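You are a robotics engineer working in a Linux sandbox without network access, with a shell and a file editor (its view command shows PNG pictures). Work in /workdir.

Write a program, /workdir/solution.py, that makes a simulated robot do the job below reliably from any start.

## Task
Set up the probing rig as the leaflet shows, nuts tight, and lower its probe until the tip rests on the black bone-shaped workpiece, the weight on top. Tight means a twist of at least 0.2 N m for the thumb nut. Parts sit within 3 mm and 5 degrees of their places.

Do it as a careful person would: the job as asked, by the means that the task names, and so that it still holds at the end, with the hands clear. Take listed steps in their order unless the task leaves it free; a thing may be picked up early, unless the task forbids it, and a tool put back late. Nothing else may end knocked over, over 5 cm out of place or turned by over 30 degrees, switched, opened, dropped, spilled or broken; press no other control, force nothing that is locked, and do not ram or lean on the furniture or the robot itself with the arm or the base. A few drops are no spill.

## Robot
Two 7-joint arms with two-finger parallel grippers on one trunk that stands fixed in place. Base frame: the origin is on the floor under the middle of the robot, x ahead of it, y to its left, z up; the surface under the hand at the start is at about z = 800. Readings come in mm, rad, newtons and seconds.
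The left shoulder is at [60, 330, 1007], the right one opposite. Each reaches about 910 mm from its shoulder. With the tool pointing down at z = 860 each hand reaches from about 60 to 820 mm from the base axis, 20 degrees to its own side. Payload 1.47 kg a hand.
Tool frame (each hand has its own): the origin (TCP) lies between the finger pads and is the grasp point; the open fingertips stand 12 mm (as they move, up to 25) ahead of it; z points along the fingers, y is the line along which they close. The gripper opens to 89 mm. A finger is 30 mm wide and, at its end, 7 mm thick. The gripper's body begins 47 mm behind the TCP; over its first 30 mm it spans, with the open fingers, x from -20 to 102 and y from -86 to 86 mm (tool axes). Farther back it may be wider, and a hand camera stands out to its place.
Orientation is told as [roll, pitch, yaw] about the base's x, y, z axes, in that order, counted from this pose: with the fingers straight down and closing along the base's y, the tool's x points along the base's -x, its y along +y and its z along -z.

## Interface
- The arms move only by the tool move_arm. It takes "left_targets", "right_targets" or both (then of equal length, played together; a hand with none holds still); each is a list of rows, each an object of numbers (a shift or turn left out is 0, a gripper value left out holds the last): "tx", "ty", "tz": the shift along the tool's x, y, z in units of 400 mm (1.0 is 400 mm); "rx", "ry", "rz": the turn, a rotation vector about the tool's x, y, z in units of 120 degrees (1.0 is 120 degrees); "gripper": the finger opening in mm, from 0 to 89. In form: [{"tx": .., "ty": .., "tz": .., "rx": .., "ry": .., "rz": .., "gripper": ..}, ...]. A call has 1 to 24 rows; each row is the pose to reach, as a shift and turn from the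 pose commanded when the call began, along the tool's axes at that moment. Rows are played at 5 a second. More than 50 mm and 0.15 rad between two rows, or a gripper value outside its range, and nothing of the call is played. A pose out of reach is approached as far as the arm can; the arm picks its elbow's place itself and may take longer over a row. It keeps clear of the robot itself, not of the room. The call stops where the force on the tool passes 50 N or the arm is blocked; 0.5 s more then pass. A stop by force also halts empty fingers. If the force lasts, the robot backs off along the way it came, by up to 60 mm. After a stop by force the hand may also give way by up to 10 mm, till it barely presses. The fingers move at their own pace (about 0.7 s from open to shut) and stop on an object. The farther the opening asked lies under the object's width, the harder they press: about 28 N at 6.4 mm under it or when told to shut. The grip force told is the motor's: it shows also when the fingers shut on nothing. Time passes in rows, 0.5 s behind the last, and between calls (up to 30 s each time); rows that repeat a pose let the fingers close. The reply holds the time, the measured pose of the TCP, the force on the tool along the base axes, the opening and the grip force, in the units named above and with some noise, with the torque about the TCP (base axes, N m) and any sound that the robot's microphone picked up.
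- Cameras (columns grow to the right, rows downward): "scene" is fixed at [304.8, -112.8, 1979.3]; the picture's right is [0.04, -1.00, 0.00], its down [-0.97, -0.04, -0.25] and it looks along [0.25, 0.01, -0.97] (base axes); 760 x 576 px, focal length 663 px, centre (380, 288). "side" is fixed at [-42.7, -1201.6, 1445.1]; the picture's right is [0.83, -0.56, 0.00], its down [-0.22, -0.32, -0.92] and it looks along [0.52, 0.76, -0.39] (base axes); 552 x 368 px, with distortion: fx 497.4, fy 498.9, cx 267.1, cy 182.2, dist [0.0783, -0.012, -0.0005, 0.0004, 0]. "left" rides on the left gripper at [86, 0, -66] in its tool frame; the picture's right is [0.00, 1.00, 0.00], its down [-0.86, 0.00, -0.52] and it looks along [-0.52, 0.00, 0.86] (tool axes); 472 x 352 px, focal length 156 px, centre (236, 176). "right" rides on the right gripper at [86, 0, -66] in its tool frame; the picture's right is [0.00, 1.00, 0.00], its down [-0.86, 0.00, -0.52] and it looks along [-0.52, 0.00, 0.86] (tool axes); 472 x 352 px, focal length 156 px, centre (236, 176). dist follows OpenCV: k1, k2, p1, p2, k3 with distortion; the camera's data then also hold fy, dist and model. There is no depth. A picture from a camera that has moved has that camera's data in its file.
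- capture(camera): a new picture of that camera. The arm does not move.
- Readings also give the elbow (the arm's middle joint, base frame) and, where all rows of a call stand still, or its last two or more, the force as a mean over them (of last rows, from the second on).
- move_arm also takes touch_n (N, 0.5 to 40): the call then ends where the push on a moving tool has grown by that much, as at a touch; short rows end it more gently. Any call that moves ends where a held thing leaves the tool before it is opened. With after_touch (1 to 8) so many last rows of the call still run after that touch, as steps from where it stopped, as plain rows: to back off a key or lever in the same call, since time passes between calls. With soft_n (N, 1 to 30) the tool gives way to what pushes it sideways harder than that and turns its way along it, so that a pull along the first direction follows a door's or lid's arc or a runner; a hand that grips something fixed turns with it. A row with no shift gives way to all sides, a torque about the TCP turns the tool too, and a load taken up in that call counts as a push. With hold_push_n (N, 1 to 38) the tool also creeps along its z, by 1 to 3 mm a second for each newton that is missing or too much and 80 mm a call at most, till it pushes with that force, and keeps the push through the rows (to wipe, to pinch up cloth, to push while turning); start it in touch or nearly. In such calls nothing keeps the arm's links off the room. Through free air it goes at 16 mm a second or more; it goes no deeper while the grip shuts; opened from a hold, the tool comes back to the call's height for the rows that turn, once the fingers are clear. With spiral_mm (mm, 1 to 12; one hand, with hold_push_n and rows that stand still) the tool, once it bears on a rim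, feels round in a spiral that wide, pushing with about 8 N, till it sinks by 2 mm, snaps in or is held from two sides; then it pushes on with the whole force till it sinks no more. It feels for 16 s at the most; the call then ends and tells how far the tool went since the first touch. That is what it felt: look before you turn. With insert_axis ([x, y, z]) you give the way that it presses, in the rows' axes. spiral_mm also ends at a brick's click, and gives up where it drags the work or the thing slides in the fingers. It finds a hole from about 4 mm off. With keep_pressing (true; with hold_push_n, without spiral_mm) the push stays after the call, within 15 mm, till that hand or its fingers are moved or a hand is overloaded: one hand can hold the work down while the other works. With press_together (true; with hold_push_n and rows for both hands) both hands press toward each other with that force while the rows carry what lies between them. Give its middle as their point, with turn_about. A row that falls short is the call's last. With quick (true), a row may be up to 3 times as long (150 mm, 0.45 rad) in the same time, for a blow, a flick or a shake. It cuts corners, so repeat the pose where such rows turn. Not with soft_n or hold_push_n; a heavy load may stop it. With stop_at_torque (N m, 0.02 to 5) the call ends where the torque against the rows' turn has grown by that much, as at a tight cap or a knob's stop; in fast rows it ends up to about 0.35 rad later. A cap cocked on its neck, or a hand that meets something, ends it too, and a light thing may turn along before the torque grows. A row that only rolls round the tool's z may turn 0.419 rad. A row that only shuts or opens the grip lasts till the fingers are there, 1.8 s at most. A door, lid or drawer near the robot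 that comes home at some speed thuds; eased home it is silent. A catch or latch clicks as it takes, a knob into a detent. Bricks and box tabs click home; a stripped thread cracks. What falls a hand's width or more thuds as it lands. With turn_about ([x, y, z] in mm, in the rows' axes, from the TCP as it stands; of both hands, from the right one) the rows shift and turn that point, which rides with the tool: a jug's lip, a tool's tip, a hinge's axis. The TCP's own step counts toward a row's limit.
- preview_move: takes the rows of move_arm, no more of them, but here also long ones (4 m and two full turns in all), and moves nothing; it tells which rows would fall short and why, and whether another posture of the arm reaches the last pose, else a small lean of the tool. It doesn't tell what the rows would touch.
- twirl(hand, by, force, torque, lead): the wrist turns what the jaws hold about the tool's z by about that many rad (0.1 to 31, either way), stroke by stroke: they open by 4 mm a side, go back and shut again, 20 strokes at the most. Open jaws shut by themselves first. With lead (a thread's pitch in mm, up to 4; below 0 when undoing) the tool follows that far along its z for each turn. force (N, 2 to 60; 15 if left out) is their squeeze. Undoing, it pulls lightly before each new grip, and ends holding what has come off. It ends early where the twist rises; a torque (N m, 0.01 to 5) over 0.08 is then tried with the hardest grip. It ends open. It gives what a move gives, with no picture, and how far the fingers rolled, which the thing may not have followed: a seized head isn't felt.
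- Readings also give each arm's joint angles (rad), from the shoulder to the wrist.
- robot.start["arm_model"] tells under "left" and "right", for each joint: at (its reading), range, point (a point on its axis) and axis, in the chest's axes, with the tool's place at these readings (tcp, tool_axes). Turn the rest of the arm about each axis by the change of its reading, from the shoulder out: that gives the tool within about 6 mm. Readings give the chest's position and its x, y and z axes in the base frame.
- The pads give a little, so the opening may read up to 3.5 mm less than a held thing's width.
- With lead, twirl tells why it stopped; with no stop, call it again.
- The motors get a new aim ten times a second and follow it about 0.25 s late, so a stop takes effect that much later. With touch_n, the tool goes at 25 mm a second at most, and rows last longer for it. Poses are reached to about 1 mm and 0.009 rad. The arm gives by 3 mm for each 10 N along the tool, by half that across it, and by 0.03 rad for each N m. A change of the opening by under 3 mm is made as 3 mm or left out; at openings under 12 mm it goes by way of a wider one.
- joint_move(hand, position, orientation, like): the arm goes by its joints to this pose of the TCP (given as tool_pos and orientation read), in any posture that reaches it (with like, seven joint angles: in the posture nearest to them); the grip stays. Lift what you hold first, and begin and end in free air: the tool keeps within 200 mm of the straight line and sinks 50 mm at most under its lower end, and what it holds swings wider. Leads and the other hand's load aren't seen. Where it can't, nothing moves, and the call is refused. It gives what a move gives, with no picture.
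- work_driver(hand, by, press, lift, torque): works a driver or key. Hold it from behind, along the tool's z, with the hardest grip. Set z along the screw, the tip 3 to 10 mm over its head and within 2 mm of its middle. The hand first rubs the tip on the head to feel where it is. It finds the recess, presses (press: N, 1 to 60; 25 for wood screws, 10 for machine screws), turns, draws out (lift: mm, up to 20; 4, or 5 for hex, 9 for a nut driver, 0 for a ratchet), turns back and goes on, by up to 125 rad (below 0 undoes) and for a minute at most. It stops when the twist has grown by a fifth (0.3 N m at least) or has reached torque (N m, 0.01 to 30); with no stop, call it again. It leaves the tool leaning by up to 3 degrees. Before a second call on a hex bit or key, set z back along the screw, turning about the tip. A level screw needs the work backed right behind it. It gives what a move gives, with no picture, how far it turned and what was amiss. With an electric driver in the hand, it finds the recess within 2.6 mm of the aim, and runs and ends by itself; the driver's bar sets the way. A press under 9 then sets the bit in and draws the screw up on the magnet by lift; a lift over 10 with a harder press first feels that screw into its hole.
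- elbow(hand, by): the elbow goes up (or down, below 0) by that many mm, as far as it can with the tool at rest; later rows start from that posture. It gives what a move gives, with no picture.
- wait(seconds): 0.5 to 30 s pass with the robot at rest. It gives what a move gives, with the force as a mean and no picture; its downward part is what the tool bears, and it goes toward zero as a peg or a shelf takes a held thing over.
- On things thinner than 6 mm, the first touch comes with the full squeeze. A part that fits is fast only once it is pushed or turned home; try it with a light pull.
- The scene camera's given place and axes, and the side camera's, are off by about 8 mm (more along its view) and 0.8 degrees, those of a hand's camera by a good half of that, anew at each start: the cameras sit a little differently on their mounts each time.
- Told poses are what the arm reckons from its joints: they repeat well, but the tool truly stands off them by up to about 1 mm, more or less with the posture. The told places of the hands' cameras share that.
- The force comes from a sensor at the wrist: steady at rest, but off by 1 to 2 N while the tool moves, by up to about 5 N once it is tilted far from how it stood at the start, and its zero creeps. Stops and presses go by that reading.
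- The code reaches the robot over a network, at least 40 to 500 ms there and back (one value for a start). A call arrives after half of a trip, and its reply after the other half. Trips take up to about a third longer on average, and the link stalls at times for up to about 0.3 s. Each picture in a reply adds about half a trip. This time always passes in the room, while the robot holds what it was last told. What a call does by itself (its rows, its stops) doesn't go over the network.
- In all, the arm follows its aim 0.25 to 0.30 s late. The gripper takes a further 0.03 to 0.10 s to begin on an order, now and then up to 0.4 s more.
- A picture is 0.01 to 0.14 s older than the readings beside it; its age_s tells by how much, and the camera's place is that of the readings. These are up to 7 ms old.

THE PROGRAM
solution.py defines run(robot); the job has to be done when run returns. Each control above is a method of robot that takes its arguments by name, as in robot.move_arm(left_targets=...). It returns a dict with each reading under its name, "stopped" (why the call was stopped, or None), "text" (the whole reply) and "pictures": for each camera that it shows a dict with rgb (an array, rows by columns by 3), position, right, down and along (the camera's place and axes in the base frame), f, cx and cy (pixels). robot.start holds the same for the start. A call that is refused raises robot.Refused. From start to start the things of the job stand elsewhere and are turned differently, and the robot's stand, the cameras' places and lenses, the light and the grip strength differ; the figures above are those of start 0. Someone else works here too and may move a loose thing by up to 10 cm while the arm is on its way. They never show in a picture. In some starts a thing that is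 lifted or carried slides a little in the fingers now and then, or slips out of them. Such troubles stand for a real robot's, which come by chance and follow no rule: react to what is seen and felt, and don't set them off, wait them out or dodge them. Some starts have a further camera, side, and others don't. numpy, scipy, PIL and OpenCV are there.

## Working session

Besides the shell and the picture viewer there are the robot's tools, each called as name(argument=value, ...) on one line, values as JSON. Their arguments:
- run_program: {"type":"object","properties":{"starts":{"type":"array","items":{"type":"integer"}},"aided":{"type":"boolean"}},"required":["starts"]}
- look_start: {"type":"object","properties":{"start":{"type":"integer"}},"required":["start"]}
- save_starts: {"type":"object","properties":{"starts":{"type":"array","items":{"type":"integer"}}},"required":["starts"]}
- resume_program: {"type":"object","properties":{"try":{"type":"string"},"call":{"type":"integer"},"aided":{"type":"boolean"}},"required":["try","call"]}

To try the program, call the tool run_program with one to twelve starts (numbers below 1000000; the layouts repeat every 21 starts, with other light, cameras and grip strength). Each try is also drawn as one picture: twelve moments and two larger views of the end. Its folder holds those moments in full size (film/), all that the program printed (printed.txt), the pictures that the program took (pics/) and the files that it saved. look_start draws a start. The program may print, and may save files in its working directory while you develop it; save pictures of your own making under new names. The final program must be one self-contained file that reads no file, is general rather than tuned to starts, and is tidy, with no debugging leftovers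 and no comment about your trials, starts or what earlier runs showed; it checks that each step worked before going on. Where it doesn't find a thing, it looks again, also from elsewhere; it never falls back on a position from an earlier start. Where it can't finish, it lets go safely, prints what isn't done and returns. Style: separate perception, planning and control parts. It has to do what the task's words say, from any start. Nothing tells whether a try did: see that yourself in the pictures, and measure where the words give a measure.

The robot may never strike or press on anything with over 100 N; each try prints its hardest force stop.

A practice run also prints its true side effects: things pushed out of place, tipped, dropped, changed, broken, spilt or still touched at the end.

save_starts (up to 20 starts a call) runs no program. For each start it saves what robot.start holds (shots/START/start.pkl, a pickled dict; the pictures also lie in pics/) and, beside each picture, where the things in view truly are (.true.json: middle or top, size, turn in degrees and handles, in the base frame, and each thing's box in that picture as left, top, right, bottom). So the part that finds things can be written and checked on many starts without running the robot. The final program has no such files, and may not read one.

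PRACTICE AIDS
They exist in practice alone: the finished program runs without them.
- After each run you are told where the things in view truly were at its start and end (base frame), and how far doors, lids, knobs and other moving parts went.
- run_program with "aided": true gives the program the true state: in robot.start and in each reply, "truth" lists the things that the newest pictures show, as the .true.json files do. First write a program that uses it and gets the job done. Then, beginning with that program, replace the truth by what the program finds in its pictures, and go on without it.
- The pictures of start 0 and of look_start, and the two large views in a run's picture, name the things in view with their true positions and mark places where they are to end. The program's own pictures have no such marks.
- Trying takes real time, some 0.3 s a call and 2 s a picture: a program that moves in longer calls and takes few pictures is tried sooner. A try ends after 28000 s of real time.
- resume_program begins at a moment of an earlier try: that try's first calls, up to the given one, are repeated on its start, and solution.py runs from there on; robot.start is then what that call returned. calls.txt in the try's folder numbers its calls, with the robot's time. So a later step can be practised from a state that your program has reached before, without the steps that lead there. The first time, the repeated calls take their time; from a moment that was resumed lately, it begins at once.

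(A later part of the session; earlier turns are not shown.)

```bash
cd /workdir && sed -n 1,330p src/c_perception.py
```

```text
# ======================================================================================================================
# Perception
# ======================================================================================================================

DIRECTIONS = 8


def told_camera(picture):
    return pose(picture["position"], rotation_from_axes([picture["right"], picture["down"], picture["along"]]))


class View:
    """A picture with its camera, its edge and colour maps, and the place of the hand that took it."""

    def __init__(self, picture, told, correction=np.eye(4), tool=None, opening=None):
        self.told = told
        self.focal, self.centre = float(picture["f"]), np.array([picture["cx"] - 0.5, picture["cy"] - 0.5])
        self.tool, self.opening = tool, opening
        self.image = cv2.GaussianBlur(np.float32(picture["rgb"]), (0, 0), 0.7)
        self.rows, self.columns = self.image.shape[:2]
        self.correct(correction)
        self._find_tones()
        self._find_edges(np.float32(picture["rgb"]))

    def correct(self, correction):
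        """Takes the camera's true seat on its mount into account."""
        self.camera = self.told @ correction
        self.eye = self.camera[:3, 3]
        self.to_camera = inverse(self.camera)
        self.depth = self.hand_depth = np.full((self.rows, self.columns), np.inf, np.float32)
        if self.tool is not None:
            boxes = finger_boxes(self.opening) + housing_boxes(self.opening)[:3]
            for box in boxes:
                self._paint(self.depth, apply(self.tool, lattice(*box)), 0.0)
            self.depth = self.hand_depth = cv2.erode(self.depth, np.ones((3, 3)))

    def from_tool(self):
        """The same view, told in the frame of the tool that took it."""
        view = copy.copy(self)
        view.camera = inverse(self.tool) @ self.camera
        view.eye, view.to_camera, view.tool = view.camera[:3, 3], inverse(view.camera), np.eye(4)
        return view

    def project(self, points):
        local = apply(self.to_camera, points)
        return local[..., :2] * self.focal / np.maximum(local[..., 2:], 5.0) + self.centre, local[..., 2]

    def hide_behind(self, parts, plates=()):
        """Notes at what depth known parts cover the picture, and blanks out the edges of known plates."""
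        self.depth = np.full_like(self.hand_depth, np.inf)
        pieces = [piece for part in parts for piece in part.pieces()]
        pixels, depths = self.project(np.reshape([piece.mean(0) for piece in pieces], (-1, 3)))
        for index in np.argsort(-depths):
            if depths[index] > 20.0 and np.abs(pixels[index] - self.centre).max() < self.columns:
                self._paint(self.depth, pieces[index], depths[index])
        self.depth = np.minimum(cv2.erode(self.depth, np.ones((3, 3))), self.hand_depth)
        blank = np.zeros(self.depth.shape, np.uint8)
        for plate in plates:
            pixels, depths, _, lengths, _ = outline_in(self, plate.shape, plate.pose[None], True)
            blank.ravel()[self.cells(pixels[0], depths[0])[0][lengths[0] > 0.0]] = 1 + plate.shape.printed
        self.depth[(cv2.dilate(blank, np.ones((3, 3))) > 0) | (cv2.dilate(blank, np.ones((5, 5))) > 1)] = 0.0

    def cells(self, pixels, depths, slack=6.0):
        """Flat pixel indices of projected points, and whether the points are in plain view."""
        column, row = np.rint(pixels[..., 0]).astype(np.int32), np.rint(pixels[..., 1]).astype(np.int32)
        inside = (column > 1) & (column < self.columns - 2) & (row > 1) & (row < self.rows - 2) & (depths > 20.0)
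        index = (row * self.columns + column) * inside
        return index, inside & (self.depth.ravel()[index] > depths + slack)

    def _paint(self, canvas, points, value):
        pixels = np.clip(self.project(points)[0], -3000, 3000)
        cv2.fillConvexPoly(canvas, cv2.convexHull(np.int32(np.rint(pixels))), float(value))

    def _find_tones(self):
        colours = self.image[self.hand_depth > 0][::7]
        light = colours.sum(1)
        table = np.median(colours[(light >= np.percentile(light, 65)) & (light <= np.percentile(light, 92))], 0)
        table = np.maximum(table, table[0] * np.array([1.0, 0.8, 0.65]))
        red, green, blue = np.moveaxis((self.image + 6.0) / (table + 6.0), -1, 0)
        is_red = (red > 1.55 * green) & (red > 1.4 * blue) & (red > 0.22)
        is_brass = (blue < 0.62 * green) & (green > 0.62 * red) & (red > 0.2)
        is_blue = (blue > 1.75 * red) & (blue > 0.25)
        plain = ~(is_red | is_brass | is_blue)
        self.tones = np.stack([plain & (green > 0.14), plain & (green < 0.52), is_red, is_brass, is_blue]).reshape(5, -1)

    def _find_edges(self, raw):
        smooth = cv2.GaussianBlur(raw, (0, 0), 1.0)
        crisp = smooth - 0.6 * cv2.GaussianBlur(raw, (0, 0), 3.0)
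        dx, dy = (cv2.Sobel(crisp, cv2.CV_32F, *order, scale=1 / 8) for order in ((1, 0), (0, 1)))
        xx, yy, xy = (dx * dx).mean(2), (dy * dy).mean(2), (dx * dy).mean(2)
        steepness = np.sqrt(np.hypot(xx - yy, 2 * xy))
        angle = 0.5 * np.arctan2(2 * xy, xx - yy)
        self.noise = max(0.3, float(np.percentile(steepness[self.hand_depth > 0], 45)))
        column, row = np.meshgrid(np.arange(self.columns, dtype=np.float32), np.arange(self.rows, dtype=np.float32))
        crest = np.ones(steepness.shape, bool)
        for side in (-1.0, 1.0):
            crest &= steepness >= cv2.remap(steepness, column + side * np.cos(angle), row + side * np.sin(angle),
                                            cv2.INTER_LINEAR)
        floor = 2.6 * self.noise + 0.2 * cv2.dilate(steepness, np.ones((7, 7)))
        strength = crest * steepness ** 3 / (steepness ** 3 + floor ** 3)
        narrow, wide = [], []
        for k in range(DIRECTIONS):
            aligned = np.float32(strength * np.maximum(np.cos(2 * (angle - k * np.pi / DIRECTIONS)), 0.0) ** 2)
            narrow.append(cv2.GaussianBlur(cv2.dilate(aligned, np.ones((3, 3))) * 0.7 + aligned * 0.3, (0, 0), 0.5))
            spread = cv2.GaussianBlur(cv2.dilate(aligned, np.ones((3, 3))), (0, 0), 1.3)
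            wide.append(np.clip(1.3 * (spread - 0.6 * cv2.blur(spread, (17, 17))), 0.0, 1.0))
        self.distances = [cv2.distanceTransform(np.uint8(~cue).reshape(crest.shape), cv2.DIST_L1, 3, dstType=cv2.CV_8U).ravel()
                          for cue in (strength > 0.35, *self.tones[1:])]
        self.edges = {False: np.uint8(np.array(narrow) * 255).ravel(), True: np.uint8(np.array(wide) * 255).ravel()}


def outline_in(view, shape, poses, fine):
    """A shape's marks in a view: pixels, depths, unit normals and lengths in pixels, with the marks themselves."""
    relative = np.float32(view.to_camera @ poses)
    eyes = -np.einsum("nji,nj->ni", relative[:, :3, :3], relative[:, :3, 3])
    marks = shape.marks(eyes, fine)
    spin = np.swapaxes(relative[:, :3, :3], 1, 2)
    points, tangents = marks.points @ spin + relative[:, None, :3, 3], marks.tangents @ spin
    depths = np.maximum(points[..., 2], 5.0)
    rays = points[..., :2] / depths[..., None]
    run = tangents[..., :2] - rays * tangents[..., 2:]
    stretch = np.sqrt(run[..., 0] ** 2 + run[..., 1] ** 2) + 1e-6
    normals = np.stack([-run[..., 1], run[..., 0]], -1) / stretch[..., None]
    return rays * view.focal + np.float32(view.centre), depths, normals, marks.lengths * stretch * view.focal / depths, marks


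def score(shape, poses, views, wide=False):
    """How well the views bear out each pose, from 0 to 1: edges where they belong, and the right colours."""
    found, sought, right_colour, coloured = np.zeros((4, len(poses)), np.float32)
    centres = apply(poses, shape.anchor)
    for view in views:
        pixels, depths = view.project(centres)
        margin = shape.size * view.focal / np.maximum(depths, 20.0)
        near = (depths > 20.0) & np.all(np.abs(pixels - view.centre) < view.centre + margin[:, None], axis=1)
        if view.tool is not None:
            near &= np.linalg.norm(centres - view.eye, axis=1) < 330.0 + shape.size
        chosen = np.flatnonzero(near)
        for batch in np.array_split(chosen, len(chosen) // 1500 + 1) if len(chosen) else ():
            pixels, depths, normals, lengths, marks = outline_in(view, shape, poses[batch], False)
            index, seen = view.cells(pixels, depths)
            direction = np.rint(np.arctan2(normals[..., 1], normals[..., 0]) * (DIRECTIONS / np.pi)).astype(np.int32)
            lengths = lengths * seen
            response = view.edges[wide][(direction % DIRECTIONS) * (view.rows * view.columns) + index]
            found[batch] += np.sum(lengths * response, 1) / 255
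            sought[batch] += lengths.sum(1)
            if len(marks.tones):
                index, seen = view.cells(*view.project(apply(poses[batch], marks.spots)))
                weights = marks.spot_weights * seen
                right_colour[batch] += np.sum(weights * view.tones[marks.tones, index], 1)
                coloured[batch] += weights.sum(1)
    return found / (sought + 40.0) * (0.15 + 0.85 * (right_colour + 1e-3) / (coloured + 1e-3))


def best_apart(shape, poses, scores, count, spacing, angle=0.5):
    """Indices of the best poses that differ from one another."""
    order = np.argsort(-scores)[:6000]
    centres, axes = apply(poses[order], shape.anchor), poses[order, :3, 2 if shape.round else 0]
    alive, kept = np.ones(len(order), bool), []
    while alive.any() and len(kept) < count:
        k = np.argmax(alive)
        kept.append(order[k])
        alive &= (np.linalg.norm(centres - centres[k], axis=1) > spacing) | (axes @ axes[k] < np.cos(angle))
    return np.array(kept, int)


def climb(shape, poses, views, spread, rounds=6, tries=40):
    """Improves each pose by a shrinking random search; `spread` holds the first step sizes along and about x, y, z."""
    random = np.random.default_rng(0)
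    for k in range(rounds):
        steps = random.normal(size=(len(poses), tries, 6)) * spread * 0.72 ** k
        steps[:, 0] = 0.0
        trials = twisted(poses[:, None], steps, apply(poses, shape.anchor)[:, None])
        scores = score(shape, trials.reshape(-1, 4, 4), views, wide=k < rounds // 2).reshape(len(poses), tries)
        poses = trials[np.arange(len(poses)), scores.argmax(1)]
    return poses, scores.max(1)


def match_edges(view, shape, frame, width, floor):
    """Looks for the edge (or printed line) next to each visible mark.

    Gives the marks' places, how far their pictures move along the normal for a shift of one mm, the offsets to the
    edges in pixels, the edges' strengths from 0 to 1, and the marks' lengths in pixels."""
    pixels, depths, normals, lengths, marks = outline_in(view, shape, frame[None], True)
    points = apply(frame, marks.points[0])
    keep = view.cells(pixels[0], depths[0], -4.0)[1] & (lengths[0] > 0.05) & (points[:, 2] > floor)
    pixels, depths, normals, lengths = (array[0][keep] for array in (pixels, depths, normals, lengths))
    if len(pixels) < 4:
        return None
    reach = np.ceil(2.5 * width) + 3.0
    offsets = np.arange(-reach, reach + 0.1, 0.5)
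    profile = 0.0
    for aside in (-1.0, 0.0, 1.0):
        path = pixels[:, None] + normals[:, None] * offsets[:, None] + aside * normals[:, None, ::-1] * [-1, 1]
        profile += cv2.remap(view.image, np.float32(path), None, cv2.INTER_LINEAR, borderMode=cv2.BORDER_REPLICATE) / 3
    if shape.printed:
        grey = profile.mean(2)
        signal, offsets = np.maximum(grey[:, 4:-4] - np.maximum(grey[:, :-8], grey[:, 8:]), 0.0) / 4, offsets[4:-4]
        peaks = grey[:, 4:-4]
    else:
        signal, offsets = np.sqrt(np.mean((profile[:, 3:] - profile[:, :-3]) ** 2, 2)) / 1.5, offsets[:-3] + 0.75
        peaks = signal
    floor = 4.5 * view.noise + 0.25 * signal.max(1, keepdims=True)
    strength = (signal ** 3 / (signal ** 3 + floor ** 3))[:, 1:-1]
    before, here, after = peaks[:, :-2], peaks[:, 1:-1], peaks[:, 2:]
    strength *= (here >= before) & (here > after)
    places = offsets[1:-1] + np.clip(0.25 * (before - after) / np.minimum(before + after - 2 * here, -1e-6), -0.3, 0.3)
    choice = np.argmax(strength * np.exp(-0.5 * (places / width) ** 2), 1)
    rows = np.arange(len(pixels))
    slope = np.c_[normals * view.focal, -np.sum(normals * (pixels - view.centre), 1)] / depths[:, None]
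    return points[keep], slope @ view.camera[:3, :3].T, places[rows, choice], strength[rows, choice], lengths


@dataclass
class Fit:
    pose: np.ndarray
    support: float
    seen: float
    information: np.ndarray


def fit(shape, frame, views, spread, widths=(2.5, 2.0, 1.5, 1.2, 1.0, 0.8, 0.8), play=0.6, axes=np.eye(3),
        floor=0.0, extras=()):
    """Draws a pose onto the edges in the views.

    `spread` is how far the pose may be off along and about `axes`, and `play` how far each camera may be off. Edges
    below `floor` are left out; `extras` are parts that are fixed in the same frame."""
    start = frame
    pivot = apply(frame, shape.anchor)
    basis = np.kron(np.eye(2), axes) * spread
    state = np.zeros(6 + 3 * len(views))
    support = seen = 0.0
    for width in widths:
        matrix, vector = np.eye(len(state)), -state.copy()
        support = seen = 0.0
        for (k, view), member in itertools.product(enumerate(views), [Part(shape, np.eye(4)), *extras]):
            own = np.r_[0:6, 6 + 3 * k:9 + 3 * k]
            matched = match_edges(view, member.shape, shifted(frame, play * state[own[6:]]) @ member.pose, width, floor)
            if matched is None:
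                continue
            points, slopes, offsets, strengths, lengths = matched
            jacobian = np.c_[np.c_[slopes, np.cross(points - pivot, slopes)] @ basis, play * slopes]
            weights = strengths * np.minimum(lengths, 4.0) / (1 + (offsets / (0.7 * width)) ** 2) ** 2
            matrix[np.ix_(own, own)] += jacobian.T @ (jacobian * weights[:, None])
            vector[own] += jacobian.T @ (weights * offsets)
            support += np.sum(lengths * strengths * np.exp(-0.5 * (offsets / 0.8) ** 2))
            seen += lengths.sum()
        state += 1.25 * np.linalg.solve(matrix, vector) if width > widths[-1] else np.linalg.solve(matrix, vector)
        frame = twisted(start, basis @ state[:6], pivot)
    covariance = basis @ np.linalg.inv(matrix)[:6, :6] @ basis.T
    return Fit(frame, support / (seen + 30.0), seen, np.linalg.inv(covariance + 1e-10 * np.eye(6)))


def leeway(across, up=1e-3, tilted=1e-5, turned=1e-5):
    """A spread for `fit`."""
    return np.array([across, across, up, tilted, tilted, turned])


def around(frame, pivot, reach, step, angles):
    """Poses shifted over the table and turned about the vertical."""
    shifts = spaced(-reach, reach, step)
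    moves = lattice(shifts, shifts, [0.0], [0.0], [0.0], angles)
    return twisted(frame, moves, apply(frame, pivot))


def find_in_scene(shape, view, places, angles):
    """The best few poses of a large flat thing in the scene camera's picture."""
    poses = pose(places[:, None], about("z", angles)).reshape(-1, 4, 4)
    dark = view.tones[DARK][view.cells(*view.project(apply(poses, shape.spots[::2])))[0]].mean(1)
    poses = poses[dark > 0.6]
    if not len(poses):
        return []
    poses = poses[best_apart(shape, poses, score(shape, poses, [view], wide=True), 8, 25.0, 0.2)]
    poses, scores = climb(shape, poses, [view], np.array([4, 4, 6, 0, 0, 3.0 / shape.size]), rounds=8)
    return [poses[k] for k in np.argsort(-scores)]


def find_print(view, guess, reach, angles):
    """Fits the base's printed pattern in one picture, searching round a guess."""
    poses = around(guess, np.zeros(3), reach, 2.5, angles)
    poses = poses[best_apart(BASE_PRINT, poses, score(BASE_PRINT, poses, [view], wide=True), 4, 6.0, 0.1)]
    poses, scores = climb(BASE_PRINT, poses, [view], np.array([2, 2, 4, 0.01, 0.01, 0.02]), rounds=8, tries=60)
    return fit(BASE_PRINT, poses[scores.argmax()], [view], leeway(9.0, 9.0, 0.03, 0.05), play=0.0)


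def find_plate(shape, views, guess, reach, turned):
    """Fits a tray or board that lies flat near a guess."""
    poses = around(guess, shape.anchor, reach, 4.0, spaced(-turned, turned, 0.025))
    poses = poses[best_apart(shape, poses, score(shape, poses, views, wide=True), 3, 8.0, 0.05)]
    fits = [fit(shape, frame, views, leeway(3.0, turned=0.02)) for frame in poses]
    return max(fits, key=lambda found: found.support).pose


def calibrate(sightings, base):
    """Finds the base and the seat of each hand camera from fits (hand, view, fit) made with the told cameras."""
    hands = sorted({hand for hand, _, _ in sightings})
    arm_error = np.diag([0.5] * 3 + [0.002] * 3) ** 2
    whiten = [np.linalg.cholesky(np.linalg.inv(np.linalg.inv(found.information) + arm_error)).T
              for _, _, found in sightings]

    def unpack(values):
        seats = {hand: pose(values[3 + 6 * k:6 + 6 * k], turn(values[6 + 6 * k:9 + 6 * k]))
                 for k, hand in enumerate(hands)}
        return pose([values[0], values[1], base[2, 3]], about("z", values[2])), seats

    def misfit(values):
        frame, seats = unpack(values)
        rows = [values[3:] / np.tile([8.0] * 3 + [0.012] * 3, len(hands))]
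        for (hand, view, found), scale in zip(sightings, whiten):
            expected = view.told @ inverse(view.told @ seats[hand]) @ frame
            shift = apply(expected, BASE_PRINT.anchor) - apply(found.pose, BASE_PRINT.anchor)
            rows.append(scale @ np.r_[shift, turn_vector(expected[:3, :3] @ found.pose[:3, :3].T)])
        return np.concatenate(rows)

    start = np.r_[base[:2, 3], heading(base), np.zeros(6 * len(hands))]
    return unpack(least_squares(misfit, start, loss="soft_l1", f_scale=2.0, x_scale="jac").x)


def resting_poses(shape, places, rotations):
    """The shape in each rotation with its anchor over each place and its lowest point at that place's height."""
    turned = shape.anchor @ np.swapaxes(rotations, 1, 2)
    turned[:, 2] = np.min(rotations[:, 2] @ shape.skin.T, 1)
    return pose(places[:, None] - turned, rotations).reshape(-1, 4, 4)


def likely_places(shape, views, places, height):
    """The places over which most views show the shape's colour or, for bare metal, some edge."""
    points = places + (height if shape.round else shape.height + 3.0) * UP
    hits, looks = np.zeros((2, len(places)))
    for view in views:
        pixels, depths = view.project(points)
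```

```bash
cd /workdir && sed -n 330,610p src/c_perception.py
```

```text
        pixels, depths = view.project(points)
        index, seen = view.cells(pixels, depths)
        seen &= np.linalg.norm(points - view.eye, axis=1) < 330.0
        bare = shape.radius * view.focal / np.maximum(depths, 20.0) if shape.cue in (METAL, BLUE) else 0.0
        hits += seen * (view.distances[shape.cue][index] <= np.maximum(6.0, 1.3 * bare + 1.0))
        looks += seen
    return places[hits > 0.55 * looks + 0.3]


def overlap(first, second):
    """Whether two parts would take up the same room."""
    if np.linalg.norm(first.centre - second.centre) > 2.0 * (first.shape.size + second.shape.size):
        return False
    return any(np.any(one.shape.contains(apply(inverse(one.pose) @ other.pose, other.shape.core)))
               for one, other in ((first, second), (second, first)))


def grounded(shape, poses, ground):
    """Which poses rest on or near the ground without lying inside it."""
    return (ground.headroom(apply(poses, shape.core), 0.0) > -1.0) & (ground.headroom(apply(poses, shape.skin), 0.0) < 14.0)


def settled(shape, frame, ground):
    """The pose set down on the level surface that it all but stands or lies on, or the pose as it is."""
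    slack = 0.09 if shape.size < 30.0 else 0.035
    flat = unit(frame[:3, 2] * [1.0, 1.0, 0.0])
    for axis in (UP, -UP, flat) if shape in (DOWEL, COLUMN, BUSH) else (UP, -UP):
        if frame[:3, 2] @ axis > np.cos(slack):
            frame = aligned(frame, axis, shape.anchor)
    skin = apply(frame, shape.skin)
    drop = np.min(skin[:, 2] - ground.height(skin))
    return raised(frame, -drop) if -4.5 < drop < 2.5 else frame


def refit_resting(shape, frame, views, ground, across=1.5):
    """Refits a part that rests on the ground, keeping it there."""
    frame = settled(shape, frame, ground)
    wobble = 1e-3 if tilt(frame) < 1e-3 else 0.5 / shape.size
    found = fit(shape, frame, views, leeway(across, 0.3, wobble, min(0.1, across / shape.size)))
    found.pose = settled(shape, found.pose, ground)
    return found


def slide_along(shape, frame, views):
    """The best of the poses along the shape's long axis."""
    poses = frame @ pose(np.outer(np.arange(-12.0, 12.1, 1.5), UP if shape.round else [1.0, 0.0, 0.0]))
    return poses[np.argmax(score(shape, poses, views))]


def refine(shape, frame, views):
    wobble = min(0.15, 3.0 / shape.size)
    return fit(shape, frame, views, leeway(3.0, 3.0, wobble, wobble))


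def attitudes(shape):
    """Sets of rotations in which a part may be found, the likeliest set first."""
    def all_round(count, lean_axis, leans):
        count //= 1 + (shape.reversible and leans[0] != 1.0)
        span = np.pi if shape.reversible and leans[0] != 1.0 else 2 * np.pi
        return np.vstack([about("z", np.arange(count) * span / count) @ about(lean_axis, lean) for lean in leans])

    if not shape.round:
        return [all_round(120 if shape is BRIDGE else 48, "x", leans) for leans in ([0.0], [-0.6, 0.6], [-1.57, 1.57])]
    lying = all_round(60 if shape is PROBE else 36 if shape is COLUMN else 24, "y", [np.pi / 2])
    if shape is PROBE:
        return [np.eye(3)[None], lying]
    return [np.eye(3)[None], lying, all_round(16, "y", [1.0])] + [about("x", [np.pi])] * (shape in (BUSH, NUT))


def find_candidates(shape, views, ground, places, rotations, count):
    """Candidates for a part that rests at one of the places in about one of the rotations."""
    height = np.median(apply(resting_poses(shape, np.zeros((1, 3)), rotations), shape.anchor)[:, 2])
    poses = resting_poses(shape, likely_places(shape, views, places, height), rotations)
    poses = poses[ground.headroom(apply(poses, shape.core[::3]), 0.0) > -7.0]
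    if not len(poses):
        return []
    starts = 10 + 4 * count if len(rotations) == 1 or not shape.round else 50
    poses = poses[best_apart(shape, poses, score(shape, poses, views, wide=True), starts, 9.0)]
    poses, scores = climb(shape, poses, views, np.array([2.0] * 3 + [min(0.15, 4.0 / shape.size)] * 3))
    scores *= grounded(shape, poses, ground)
    fits = [refit_resting(shape, refine(shape, slide_along(shape, poses[k], views), views).pose, views, ground)
            for k in best_apart(shape, poses, scores, count + 3, 12.0)]
    poses = np.array([found.pose for found in fits])
    scores = score(shape, poses, views) * grounded(shape, poses, ground)
    return [Part(shape, found.pose, float(np.sqrt(found.support * value))) for found, value in zip(fits, scores)]


class World:
    """What is known of the bench, the base and the parts."""

    SURE, LIKELY = 0.52, 0.36

    def __init__(self, scene):
        """Starts from the scene camera's picture, which shows the bench and the base roughly."""
        places = lattice(np.arange(450.0, 850.0, 6.0), np.arange(-250.0, 250.0, 6.0), [TABLE_LEVEL])
        self.bench = self._best(find_in_scene(BENCH, scene, places, np.radians(np.arange(-9.0, 9.1, 1.5))), "bench")
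        self.bench[2, 3] = TABLE_LEVEL
        places = apply(self.bench, lattice(np.arange(-280.0, 60.0, 6.0), np.arange(-200.0, 200.0, 6.0), [0.0]))
        self.base = self._best(find_in_scene(BASE, scene, places, np.radians(np.arange(0.0, 180.0, 3.0))), "base")
        self.base[2, 3] = TABLE_LEVEL + BASE_THICKNESS
        self.trays = [self.bench @ pose([*place, 0.0]) for place in TRAY_PLACES]
        self.loose, self.decoys = [], []
        self.mounted = {stud: pose(stud.place) for stud in STUDS}
        self.unexplored = [apply(self.bench, prism(TABLE_OUTLINE, 0.0, 85.0)),
                           apply(self.base, prism(BASE_OUTLINE, 0.0, STUD_HEIGHT)),
                           apply(self.trays[1], prism(circle(55.0, TUBE_PLACE), 0.0, TRAY_HEIGHT + PROBE.height))]

    @staticmethod
    def _best(poses, name):
        if not poses:
            raise Setback(f"the {name} was not found")
        return poses[0]

    def plates(self):
        return [Part(BOARD, self.bench), Part(PLATE, self.bench), Part(BASE, raised(self.base, -BASE_THICKNESS)),
                *(Part(TRAY, tray) for tray in self.trays)]

    def holders(self):
        return [Part(shape, tray @ pose([*place, TRAY_HEIGHT])) for tray, holders in zip(self.trays, TRAY_HOLDERS)
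                for shape, place in holders]

    def things(self, *without):
        """All that stands on the plates and the table, but for the given loose parts or steps' parts."""
        return (self.holders() + [part for part in self.loose if part not in without]
                + [Part(step.shape, self.base @ local) for step, local in self.mounted.items() if step not in without])

    def ground(self, things=()):
        return Terrain(TABLE_LEVEL, [piece for part in [*self.plates(), *things] for piece in part.pieces()])

    def terrain(self, *without):
        return Terrain(TABLE_LEVEL, [piece for part in self.plates() + self.things(*without) for piece in part.pieces()]
                       + [apply(self.bench, piece) for piece in BENCH_CLUTTER] + self.unexplored)

    def mask(self, views, without=None, load=None):
        """Prepares views for looking at one thing: the others hide what is behind them, and their edges do not count."""
        plates = [] if without is BASE else self.plates() + [Part(BASE_PRINT, self.base)]
        things = self.things(without)
        for view in views:
            view.hide_behind(things + ([Part(load.shape, view.tool @ load.pose)] if load else []), plates)

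    def lacking(self, shape):
        """How many parts of this shape are neither mounted nor known to lie about."""
        return (sum(step.shape is shape and step not in self.mounted for step in STEPS)
                - sum(part.shape is shape for part in self.loose))

    def search(self, shape, views, points, least=LIKELY, on_top=False):
        """Looks for the lacking parts of one shape over these points of the table, and notes those found.

        They are taken to rest on the table or a plate or, with `on_top`, also on other things."""
        ground = self.ground(self.things() if on_top else ())
        places = np.c_[points[:, :2], ground.height(points, 4.5)]
        candidates = []
        for rotations in attitudes(shape):
            if self.lacking(shape):
                self.mask(views)
                for part in find_candidates(shape, views, ground, places, rotations, self.lacking(shape)):
                    part.support -= 0.12 * sum(overlap(part, decoy) for decoy in self.decoys if decoy.shape is shape)
                    candidates.append(part)
                self._accept(candidates, self.SURE)
        self._accept(candidates, least)

    def _accept(self, candidates, least):
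        for part in sorted(candidates, key=lambda candidate: -candidate.support):
            if (part.support >= least and self.lacking(part.shape)
                    and not any(overlap(part, other) for other in self.loose + self.things()[len(self.holders()):])):
                self.loose.append(part)

    def follow_base(self, views, load=None):
        """Refits the base, which shifts at a touch; tells whether the views bear it out."""
        found = self._fit_base(self.base, views, load)
        if found.support > 0.4:
            self.base = found.pose
        return found.support > 0.4

    def search_base(self, views, load):
        """Looks for the base round the place where it stood; tells whether it was found."""
        for view in views:
            view.hide_behind([Part(load.shape, view.tool @ load.pose)] if load else [])
        poses = around(raised(self.base, -BASE_THICKNESS), BASE.anchor, 126.0, 6.0, np.arange(-1.6, 1.6, 0.05))
        poses = poses[best_apart(BASE, poses, score(BASE, poses, views, wide=True), 6, 12.0, 0.1)]
        poses = raised(climb(BASE, poses, views, np.array([3.0, 3.0, 0.0, 0.0, 0.0, 0.025]))[0], BASE_THICKNESS)
        fits = [self._fit_base(frame @ pose(np.zeros(3), about("z", angle)), views, load)
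                for frame in poses for angle in (0.0, np.pi)]
        best = max(fits, key=lambda found: found.support)
        if best.support > 0.4:
            self.base = best.pose
        return best.support > 0.4

    def _fit_base(self, frame, views, load):
        known, self.base = self.base, frame
        self.mask(views, BASE, load)
        self.base = known
        return fit(BASE_PRINT, frame, views, leeway(2.0, turned=0.015), play=0.4,
                   extras=[Part(BASE, pose(-BASE_THICKNESS * UP))])

    def follow_part(self, part, views):
        """Refits a loose part; tells whether the views show it there rather than a little way off or not at all."""
        self.mask(views, part)
        shape = part.shape
        found = refit_resting(shape, part.pose, views, self.ground())
        rivals = around(found.pose, shape.anchor, 15.0, 1.5, np.array([0.0, -4.0, 4.0, -8.0, 8.0]) / shape.size)
        best_rival = score(shape, rivals, views).max()
        if found.support < 0.22 or best_rival > 1.3 * score(shape, found.pose[None], views)[0] + 0.03:
            return False
        part.pose = found.pose
        return True

    def gone(self, views):
        """The loose parts, not yet looked at closely, that the views should show and do not."""
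        self.mask(views)
        fits = {part: fit(part.shape, part.pose, views, leeway(2.0, 2.0, 0.02, 0.02)) for part in self.loose
                if not part.examined and np.linalg.norm(part.centre - views[0].eye) < 220.0}
        return [part for part, found in fits.items() if found.seen > 80.0 and found.support < 0.12]

    def fit_mounted(self, step, frame, views, spread, load=None):
        self.mask(views, step, load)
        return fit(step.shape, frame, views, spread, floor=apply(self.base, step.place)[2] + step.sunk - 1.0)

    def find_on_place(self, step, views):
        """Fits a step's part anywhere on its way down into its place."""
        self.mask(views, step)
        heights = np.arange(0.0, step.stroke + 3.0, 1.0)
        poses = raised(self.goal(step), heights)
        merits = score(step.shape, poses, views) * np.where(heights < 1.5, 1.2, 1.0)
        wobble = 0.5 / step.shape.size
        return self.fit_mounted(step, poses[merits.argmax()], views, leeway(0.8, 1.0, wobble, wobble / 2))

    def in_place(self, step, frame):
        """Whether a step's part sits where it belongs in this pose."""
        goal, shape = self.goal(step), step.shape
        askew = tilt(frame) if shape.round else gap(frame, goal)[1]
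        return np.linalg.norm(apply(frame, shape.anchor) - apply(goal, shape.anchor)) < 2.7 and askew < 0.08

    def follow_mates(self, step, views, load):
        """Refits the parts that a step's part goes onto."""
        for mate in step.mates:
            if mate not in STUDS:
                spread = leeway(0.5, 0.3, 0.02 if mate.shape is PROBE else 0.003, 0.005)
                found = self.fit_mounted(mate, self.base @ self.mounted[mate], views, spread, load)
                self.mounted[mate] = inverse(self.base) @ found.pose

    def goal(self, step):
        """Where a step's part is to go, given how its mates really stand."""
        frame = pose(step.place)
        if step.mates:
            tops = [mate.shape.height * UP for mate in step.mates]
            planned = np.array([mate.place + top for mate, top in zip(step.mates, tops)])
            real = np.array([apply(self.mounted[mate], top) for mate, top in zip(step.mates, tops)])
            turned = np.arctan2(*(real[-1] - real[0] + [1e-3, 0.0, 0.0])[1::-1])
            frame = pose(step.place + np.mean(real - planned, 0) * [1.0, 1.0, 0.0], about("z", turned))
        return self.base @ frame

    def follow_load(self, load, views, lifted_along):
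        """A held part as it now sits in the tool's frame.

        The grasp tells its place better than a picture does, so that place stands unless the views plainly show that
        the part has swung or slid between the pads: against the way it was lifted, downwards, or in between."""
        for view in views:
            view.hide_behind([], self.plates() + self.things() + [Part(BASE_PRINT, self.base)])
        pads = np.array([0.0, 0.0, finger_reach(views[-1].opening) - 8.0])
        moves = lattice(np.arange(-3.0, 3.1, 1.0), [0.0], np.arange(-3.0, 18.1, 0.75), [0.0], np.arange(-6, 7) * 0.04, [0.0])
        prior = np.exp(-np.abs(moves) @ [0.06, 0.0, 0.005, 0.0, 1.2, 0.0])
        unmoved = np.all(np.abs(moves) <= [1.1, 0.0, 1.6, 0.0, 0.01, 0.0], axis=1)
        slopes = [np.arctan2(-up[0], -up[2]) for up in (lifted_along, views[-1].tool[2, :3])]
        views = [view.from_tool() for view in views]
        options, staying = [], 0.0
        for axes in about("y", spaced(min(slopes), max(slopes), 0.6)):
            poses = twisted(load.pose, moves @ np.kron(np.eye(2), axes).T, pads)
            merits = score(load.shape, poses, views) * prior
            options.append((merits.max(), poses[merits.argmax()], axes))
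            staying = max(staying, merits[unmoved].max())
        merit, frame, axes = max(options, key=lambda option: option[0])
        if merit < 1.2 * staying + 0.02:
            return load
        spread = np.array([0.4, 0.2, 1.5, 0.003, 0.01, 0.003])
        return Part(load.shape, fit(load.shape, frame, views, spread, (1.5, 1.2, 1.0, 0.8, 0.8), 0.0, axes).pose)
```

```bash
cd /workdir && cat src/d_planning.py
```

```text
# ======================================================================================================================
# Planning
# ======================================================================================================================


# A price, then the room beside and under the fingers, then the room beside and under the rest of the hand.
CLEARANCES = ((3.0, 1.5, 1.2, 6.0, 4.0), (1.0, 3.0, 1.2, 9.0, 7.0), (0.4, 4.5, 1.2, 13.5, 11.0), (0.2, 6.0, 1.2, 19.5, 16.0),
              (0.0, 6.0, 3.0, 19.5, 16.0))
PICK_GAP, RELEASE_GAP = 12.0, 9.0


class Arm:
    """The kinematics of one arm, worked out for many postures at once."""

    def __init__(self, start, hand):
        model = start["arm_model"][hand]
        chest = pose(start["chest position"], rotation_from_axes(start["chest axes"]))
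        self.zero = np.array(model["at"])
        self.low, self.high = np.transpose(model["range"]) + [[0.06], [-0.06]]
        self.low[3] = 0.55
        self.points, self.axes = apply(chest, model["point"]), unit(np.array(model["axis"]) @ chest[:3, :3].T)
        self.tool = chest @ pose(model["tcp"], rotation_from_axes(model["tool_axes"]))
        self.shoulder = self.points[0]
        self.crosses = np.cross(np.eye(3), self.axes[:, None])

    def forward(self, joints):
        """The tool's poses, and a point on each joint's axis with that axis."""
        change = (joints - self.zero)[..., None, None]
        spins = np.eye(3) + np.sin(change) * self.crosses + (1 - np.cos(change)) * (self.crosses @ self.crosses)
        rotation, shift, points, axes = np.tile(np.eye(3), (len(joints), 1, 1)), 0.0, [], []
        for k in range(7):
            points.append(rotation @ self.points[k] + shift)
            axes.append(rotation @ self.axes[k])
            rotation = rotation @ spins[:, k]
            shift = points[k] - rotation @ self.points[k]
        return pose(shift, rotation) @ self.tool, np.stack(points, 1), np.stack(axes, 1)

    def solve(self, tools, near=None):
        """Postures for the tool poses, and how awkward each is (infinite where there is none)."""
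        joints = self._guess(tools) if near is None else np.tile(near, (len(tools), 1)) if near.ndim == 1 else near
        steps = 24 if near is None else 12
        for step in range(steps + 1):
            reached, points, axes = self.forward(joints)
            error = np.c_[(tools[:, :3, 3] - reached[:, :3, 3]) / 300,
                          np.cross(reached[:, :3, :3], tools[:, :3, :3], axis=1).sum(2) / 2]
            if step == steps:
                break
            effect = np.concatenate([np.cross(axes, reached[:, None, :3, 3] - points) / 300, axes], 2)
            effect[:, 2] *= 0.5
            pull = -joints * [0, 0, 1.0, 0, 0.05, 0, 0] * (near is None and step < steps - 8)
            wanted = error - np.einsum("nji,nj->ni", effect, pull)
            damping = np.eye(6) * (2e-4 + 0.02 * np.sum(error ** 2, 1))[:, None, None]
            change = pull + (effect @ np.linalg.solve(np.swapaxes(effect, 1, 2) @ effect + damping, wanted[..., None]))[..., 0]
            change[:, 2] *= 0.5
            joints = joints + change * np.minimum(1.0, 0.5 / (np.abs(change).max(1, keepdims=True) + 1e-9))
            if near is None:
                joints[:, 6] = (joints[:, 6] + np.pi) % (2 * np.pi) - np.pi
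            joints[:, :6] = np.clip(joints[:, :6], self.low[:6], self.high[:6])
        size = np.abs(joints)
        awkward = (5.0 * np.maximum(1.05 - joints[:, 3], 0.0) + 5.0 * np.maximum(joints[:, 3] - 2.75, 0.0)
                   + 0.12 * size[:, 6] + 3.0 * np.maximum(size[:, 6] - 2.5, 0.0) + 0.5 * size[:, 2]
                   + 0.4 * size[:, 4] * np.exp(-joints[:, 5] ** 2) + 3.0 * np.maximum(size[:, 4] - 2.2, 0.0))
        parallel = np.sum(reached[:, :3, :3] * tools[:, :3, :3], (1, 2)) > 2.9
        exact = parallel & (np.linalg.norm(error, axis=1) < 3e-3) & (size[:, 6] < self.high[6])
        return joints, np.where(exact, awkward, np.inf)

    def _guess(self, tools):
        outward = tools[:, :3, 3] - 200.0 * tools[:, :3, 2] - self.shoulder
        joints = np.tile([0.0, 0.2, 0.0, 1.8, 0.0, 1.0, 0.0], (len(tools), 1))
        joints[:, 0] = np.sign(self.axes[0, 2]) * np.arctan2(outward[:, 1], outward[:, 0])
        reached = self.forward(joints)[0]
        rest = np.swapaxes(swing(reached[:, :3, 2], tools[:, :3, 2]) @ reached[:, :3, :3], 1, 2) @ tools[:, :3, :3]
        joints[:, 6] = np.sign(self.axes[6] @ self.tool[:3, 2]) * heading(rest)
        return joints

    def forearm(self, joints):
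        """Points under the wrist and the forearm."""
        points = self.forward(joints)[1]
        spine = points[:, 5:6] + np.array([0.0, 0.15, 0.3, 0.5])[:, None] * (points[:, 3:4] - points[:, 5:6])
        rim = np.vstack([at_height(circle(60.0, count=8), -45.0), [[0.0, 0.0, -70.0]]])
        return (spine[:, :, None] + rim).reshape(len(joints), -1, 3)


@functools.cache
def hand_skin(opening):
    """Points on the fingers and on the rest of the hand, in the tool's frame."""
    return np.float32(box_skin(finger_boxes(opening), 6.5)), np.float32(box_skin(housing_boxes(opening), 13.0))


def crowding(terrain, tools, opening):
    """A cost for how near the hand comes to things at each pose; infinite where it would touch."""
    fingers, housing = hand_skin(round(opening))
    cost, left = np.full(len(tools), np.inf), np.arange(len(tools))
    tools = np.float32(tools)
    left = left[terrain.headroom(apply(tools, np.vstack([fingers[::9], housing[::9]])), 1.5) > 0.0]
    fingers, housing = apply(tools[left], fingers), apply(tools[left], housing)
    clear = np.arange(len(left))
    for price, finger_margin, finger_room, housing_margin, housing_room in CLEARANCES:
        clear = clear[terrain.headroom(fingers[clear], finger_margin) > finger_room]
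        clear = clear[terrain.headroom(housing[clear], housing_margin) > housing_room]
        cost[left[clear]] = price
    return cost


def travel_room(terrain, tools, opening, load=()):
    """How far the hand and its load stay above the things round them."""
    points = np.vstack([*(skin[::2] for skin in hand_skin(round(opening))), np.reshape(load, (-1, 3))])
    return terrain.headroom(apply(tools, points), 19.5)


def plan_route(arm, terrain, start, goal, opening, load=()):
    """Postures to pass through, the last being the goal, so that straight moves of the joints stay clear."""
    def clear(route):
        path = np.vstack([np.linspace(a, b, int(np.abs(b - a).max() / 0.02) + 2)
                          for a, b in itertools.pairwise([start] + route)])
        tools = arm.forward(path)[0]
        room = np.minimum(travel_room(terrain, tools, opening, load), terrain.headroom(arm.forearm(path), 19.5))
        from_ends = np.minimum(*(np.linalg.norm(tools[:, :3, 3] - tools[k, :3, 3], axis=1) for k in (0, -1)))
        return np.all(room > np.minimum(min(room[0], room[-1], 12.0) - 4.0 + 0.2 * from_ends, 35.0))

    def lifted(joints, height):
        tool = arm.forward(joints[None])[0]
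        inward = unit((arm.shoulder - tool[0, :3, 3]) * [1, 1, 0])
        postures, costs = arm.solve(shifted(tool, height * UP + np.outer([0.0, 0.4, 0.8, 1.3], height * inward)), joints)
        return [postures[np.argmax(costs < 3.0)]] if np.any(costs < 3.0) else []

    if clear([goal]):
        return [goal]
    for height in (50.0, 100.0, 170.0):
        leave, arrive = lifted(start, height), lifted(goal, height)
        for route in (leave + [goal], arrive + [goal], leave + arrive + [goal]):
            if clear(route):
                return route
    for height in (50.0, 100.0, 170.0):
        leave, arrive = lifted(start, height), lifted(goal, height)
        folded = [np.r_[joints[0], -0.4, 0.0, 1.75, joints[4:]] for joints in (start, goal)]
        for route in (leave + folded + arrive + [goal], folded + [goal]):
            if clear(route):
                return route
    return None


def plan_view(arm, terrain, target, facing, distance, lean, opening, load=()):
    """A tool pose and posture from which the hand's camera sees the target well, or None."""
    options = lattice(np.radians([0, -20, 20, -45, 45, -75, 75, -110, 110]), np.radians([0, 12, 24, 36, -10]),
                      [0.0, 30.0, 60.0, 100.0, 150.0])
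    rotations = tool_rotation(facing + options[:, 0], lean + options[:, 1])
    offsets = CAMERA_PLACE + np.outer(distance + options[:, 2], [-0.34, 0.0, 0.94])
    tools = pose(target - np.einsum("nij,nj->ni", rotations, offsets), rotations)
    free = np.flatnonzero(travel_room(terrain, tools, opening, load) > 15.0)
    if not len(free):
        return None
    joints, costs = arm.solve(tools[free])
    costs = 0.5 * costs + np.abs(options[free]) @ [1.0, 1.5, 0.015]
    costs[terrain.headroom(arm.forearm(joints), 19.5) < 20.0] = np.inf
    best = np.argmin(costs)
    return (tools[free[best]], joints[best]) if np.isfinite(costs[best]) else None


def plan_perch(arm, terrain, tool, joints, least, opening, load=()):
    """The lowest pose and posture, at least so far over a tool pose, that the arm can travel to and from."""
    options = lattice(least + np.arange(0.0, 160.0, 12.0), [0.0, 6.0, 14.0, 28.0, 50.0])
    inward = unit((arm.shoulder - tool[:3, 3]) * [1, 1, 0])
    tools = shifted(tool, np.outer(options[:, 0], UP) + np.outer(options[:, 1], inward))
    postures, costs = arm.solve(tools, joints)
    costs = 0.3 * costs + options @ [0.02, 0.1]
    costs[travel_room(terrain, tools, opening, load) < 12.0] = np.inf
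    if not np.isfinite(costs.min()):
        raise Setback("there is no room for the hand over the place")
    return tools[costs.argmin()], postures[costs.argmin()]


class Grasps:
    """The ways to hold a shape: tool poses in its frame, with pinch points, widths and costs."""

    def __init__(self, shape):
        self.shape = shape
        rows = []
        for grip in shape.grips:
            facings = [grip.angle] if shape.round else [grip.angle, grip.angle + np.pi]
            leans = np.radians(np.arange(-175.0, 181.0, 5.0))
            for lean in leans[np.abs(leans) <= grip.most_lean]:
                for tool, height, cost in self._pad_places(grip, lean):
                    rows += [(pose([*grip.place, 0.0], about("z", facing)) @ tool, [*grip.place, height], grip.width,
                              grip.price + cost) for facing in facings]
        self.tools, self.pinches, self.widths, self.costs = (np.array(column) for column in zip(*rows))

    def _pad_places(self, grip, lean):
        """Places of the pads on the grip's line, each with the height of the contact and a cost for a weak hold."""
        tip, rotation = finger_reach(grip.width), tool_rotation(0.0, lean)
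        side = 1.0 if lean >= 0.0 else -1.0
        corners = np.array([[-15.0, 0.0, tip], [15.0, 0.0, tip]]) @ rotation.T
        line = at_height(np.zeros((1, 2)), 0.0) + np.outer(np.arange(grip.low + 0.5, grip.high), UP)
        centred = np.max(side * (corners[:, 0] - (tip - 9.0) * rotation[0, 2]))
        reaches = [centred] + [reach for reach in (4.4, 9.0) if self.shape.round and reach < centred - 2.0]
        for reach in reaches:
            for level in np.arange(grip.low - 28.3, grip.high, 2.0 if grip.high - grip.low < 30.0 else 3.0):
                tool = pose([side * (reach - np.max(side * corners[:, 0])), 0.0, level - corners[:, 2].min()], rotation)
                x, _, z = apply(inverse(tool), line).T
                inset = np.clip(np.minimum(15.0 - np.abs(x), np.minimum(tip - z, z - tip + 26.0)), 0.0, 5.0)
                if inset.sum() > 11.0 and apply(inverse(tool), self.shape.skin)[:, 2].min() > -38.0:
                    height = inset @ line[:, 2] / inset.sum()
                    lever = np.linalg.norm(np.r_[grip.place, height] - self.shape.anchor)
                    yield tool, height, (20.0 + 0.4 * lever) / inset.sum() + 0.03 * abs(reach - centred)


grasps_of = functools.cache(Grasps)


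def same_poses(shape, frame):
    """The poses in which a shape takes up the same room."""
    if not shape.round:
        return frame @ pose(np.zeros(3), about("z", [0.0, np.pi][:1 + shape.reversible]))
    across = unit(np.cross(UP, frame[:3, 2]) + [0.0, 1e-4, 0.0])
    across = unit(across - (across @ frame[:3, 2]) * frame[:3, 2])
    frame = pose(frame[:3, 3], np.stack([np.cross(across, frame[:3, 2]), across, frame[:3, 2]], 1))
    if abs(frame[2, 2]) > 0.9:
        rolls = np.arange(0.0, 360.0, 15.0)
    else:
        rolls = np.add.outer([0.0, 180.0], [0.0, -5.0, 5.0, -15.0, 15.0, -30.0, 30.0]).ravel()
    poses = frame @ pose(np.zeros(3), about("z", np.radians(rolls)))
    if shape.reversible and frame[2, 2] < 0.9:
        poses = np.vstack([poses, poses @ pose(shape.height * UP, about("x", np.pi))])
    return poses


@dataclass
class Stance:
    """How the hand stands at a part: the part's pose, the tool's pose and the arm's posture."""

    part: np.ndarray
    tool: np.ndarray
    joints: np.ndarray


class Station:
    """A place where a part rests or is to go, with the cost of each grasp there for each arm.

    `lift` is how far the hand must be able to go straight up from there. `skews` are small turns (about the tool's x
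    and y, with a price) by which the hand may stand askew to the part where nothing better is in reach."""

    def __init__(self, shape, frame, arms, terrain, lift, gap, skews=((0.0, 0.0, 0.0),)):
        self.frame, self.arms, self.terrain, self.lift, self.gap = frame, arms, terrain, lift, gap
        self.grasps = grasps = grasps_of(shape)
        skews, parts = np.array(skews), same_poses(shape, frame)
        pinches = np.einsum("gij,gj->gi", inverse(grasps.tools)[:, :3], np.c_[grasps.pinches, np.ones(len(grasps.costs))])
        spins = turn(np.c_[skews[:, :2], np.zeros(len(skews))])
        askew = pose(pinches[:, None] - np.einsum("sij,gj->gsi", spins, pinches), spins)
        self.parts = np.repeat(parts, len(skews), axis=0)
        self.tools = np.float32(parts)[None, :, None] @ np.float32(grasps.tools[:, None] @ askew)[:, None]
        self.tools = self.tools.reshape(len(grasps.costs), -1, 4, 4)
        self.prices = self._first_sift() + np.tile(skews[:, 2], len(parts))
        self.floor = self.prices.min(1)
        self.costs = np.full((len(arms), len(grasps.costs)), np.nan)
        self.stances = {}

    def _first_sift(self):
        """A price for the hand's lean, or infinity where one of its outermost corners would plainly hit something."""
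        leans = np.arccos(np.clip(-self.tools[..., 2, 2], -1.0, 1.0))
        camera_low = np.maximum(-self.tools[..., 2, 0], 0.0)
        prices = np.where((leans < 1.7) & (camera_low < 0.8), 0.8 * leans + 1.5 * camera_low ** 2, np.inf)
        for width in np.unique(self.grasps.widths):
            boxes = finger_boxes(width)[::3] + housing_boxes(width + self.gap)[:6]
            corners = np.float32(np.vstack([lattice(x, y, z[1:]) for x, y, z in boxes]))
            chosen = np.isfinite(prices) & (self.grasps.widths == width)[:, None]
            prices[chosen] += np.where(self.terrain.headroom(apply(self.tools[chosen], corners), 1.5) > 1.2, 0.0, np.inf)
        return prices

    def rate(self, grasps):
        """The costs of these grasps here, for each arm."""
        fresh = grasps[np.isnan(self.costs[0, grasps])]
        self.costs[:, fresh] = np.inf
        rows, options = np.nonzero(np.isfinite(self.prices[fresh]))
        rows = fresh[rows]
        tools, prices = np.float64(self.tools[rows, options]), self.prices[rows, options]
        for width in np.unique(self.grasps.widths[rows]):
            same = self.grasps.widths[rows] == width
            prices[same] += np.maximum(*(crowding(self.terrain, tools[same], width + gap) for gap in (0.0, self.gap)))
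        for number, arm in enumerate(self.arms):
            wrists = tools[:, :3, 3] - 247.0 * tools[:, :3, 2]
            near = np.flatnonzero(np.isfinite(prices) & (np.linalg.norm(wrists - arm.shoulder, axis=1) < 730.0))
            if not len(near):
                continue
            joints, awkward = arm.solve(tools[near])
            awkward = np.maximum(awkward, arm.solve(raised(tools[near], self.lift), joints)[1])
            awkward[self.terrain.headroom(arm.forearm(joints), 19.5) < 10.0] = np.inf
            for k, posture, cost in zip(near, joints, prices[near] + 0.5 * awkward):
                if cost < self.costs[number, rows[k]]:
                    self.costs[number, rows[k]] = cost
                    self.stances[number, rows[k]] = Stance(self.parts[options[k]], tools[k], posture)
        return self.costs[:, grasps]


@dataclass
class Move:
    """One arm takes a part from one station to another in one grasp."""

    cost: float
    arm: int
    grasp: int
    source: Station
    target: Station

    @property
    def pick(self):
        return self.source.stances[self.arm, self.grasp]

    @property
    def place(self):
        return self.target.stances[self.arm, self.grasp]


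def plan_move(source, target, limit=np.inf):
    """The cheapest move between two stations that costs less than `limit`, or None."""
    grasps = source.grasps
    floor = grasps.costs + source.floor + target.floor
    order = np.argsort(floor)
    best = None
    for batch in np.array_split(order, len(order) // 24 + 1):
        batch = batch[floor[batch] + 0.3 < limit]
        if not len(batch):
            break
        batch = batch[np.isfinite(source.rate(batch).min(0))]
        costs = grasps.costs[batch] + source.rate(batch) + target.rate(batch)
        if len(batch) and costs.min() < limit:
            arm, k = np.unravel_index(costs.argmin(), costs.shape)
            limit = costs.min()
            best = Move(limit, int(arm), int(batch[k]), source, target)
    return best


def free_spots(bench, terrain, arms, near, size, count=3):
    """Roomy spots on the table, within easy reach and not far from a point."""
    points = apply(bench, lattice(np.arange(-290.0, 100.0, 15.0), np.arange(-510.0, 560.0, 15.0), [0.0]))
    rooms = np.zeros(len(points))
    for radius in np.arange(12.0, 200.0, 12.0):
        rings = points[:, None] + at_height(circle(radius, count=int(radius / 2) + 6), 0.0)
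        rooms[(rooms == radius - 12.0) & (terrain.height(rings, 7.5).max(1) <= TABLE_LEVEL + 0.5)] = radius
    arm = min(arms, key=lambda one: np.linalg.norm(one.shoulder - near))
    reach = np.linalg.norm((points - arm.shoulder)[:, :2], axis=1)
    costs = np.abs(reach - 420.0) / 100 + np.linalg.norm(points - near, axis=1) / 250 - np.minimum(rooms, size + 100.0) / 35
    costs[(rooms < size + 15.0) | (reach < 230.0)] = np.inf
    spots = []
    while len(spots) < count and np.isfinite(costs.min()):
        spots.append(points[costs.argmin()])
        costs[np.linalg.norm(points - spots[-1], axis=1) < 110.0] = np.inf
    return spots


def rest_stations(shape, spots, arms, terrain, lying):
    """Stations where a part can be stood or laid on the table."""
    if shape.round:
        count = 6 if shape.reversible else 12
        rotations = about("z", np.arange(count) * np.pi / 6) @ about("y", np.pi / 2) if lying else np.eye(3)[None]
    else:
        rotations = about("z", np.arange(4 if shape.reversible else 8) * np.pi / 4)
    if not spots or (lying and shape not in (DOWEL, COLUMN, BALL, BUSH, PROBE)) or (shape is PROBE and not lying):
        return []
    return [Station(shape, frame, arms, terrain, 40.0, RELEASE_GAP) for frame in resting_poses(shape, np.array(spots), rotations)]


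def plan_transfer(source, goal, rests):
    """The first move on the cheapest way to the goal: straight there, or by way of one or two rests on the table.

    `rests(lying)` gives the stations at which the part can be stood or laid down."""
    rest_price, dear = 3.0, 14.0
    best = plan_move(source, goal, dear)
    limit = best.cost if best else 3 * dear
    onward = {}
    for lying in (False, True):
        if limit < (rest_price + 2.5) * (1 + lying) and not (lying and not onward):
            break
        standing = dict(onward)
        for rest in rests(lying):
            first = plan_move(source, rest, min(dear, limit - rest_price - 1.0))
            if lying and first is None:
                continue
            ways = [(goal, 0.0)] + [(station, cost + rest_price) for station, cost in standing.items()]
            onward[rest] = np.inf
            for station, cost in ways:
                move = plan_move(rest, station, min(dear, onward[rest] - cost, limit - cost - rest_price))
                onward[rest] = move.cost + cost if move else onward[rest]
            if first and first.cost + rest_price + onward[rest] < limit:
                best, limit = first, first.cost + rest_price + onward[rest]
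    return best
```

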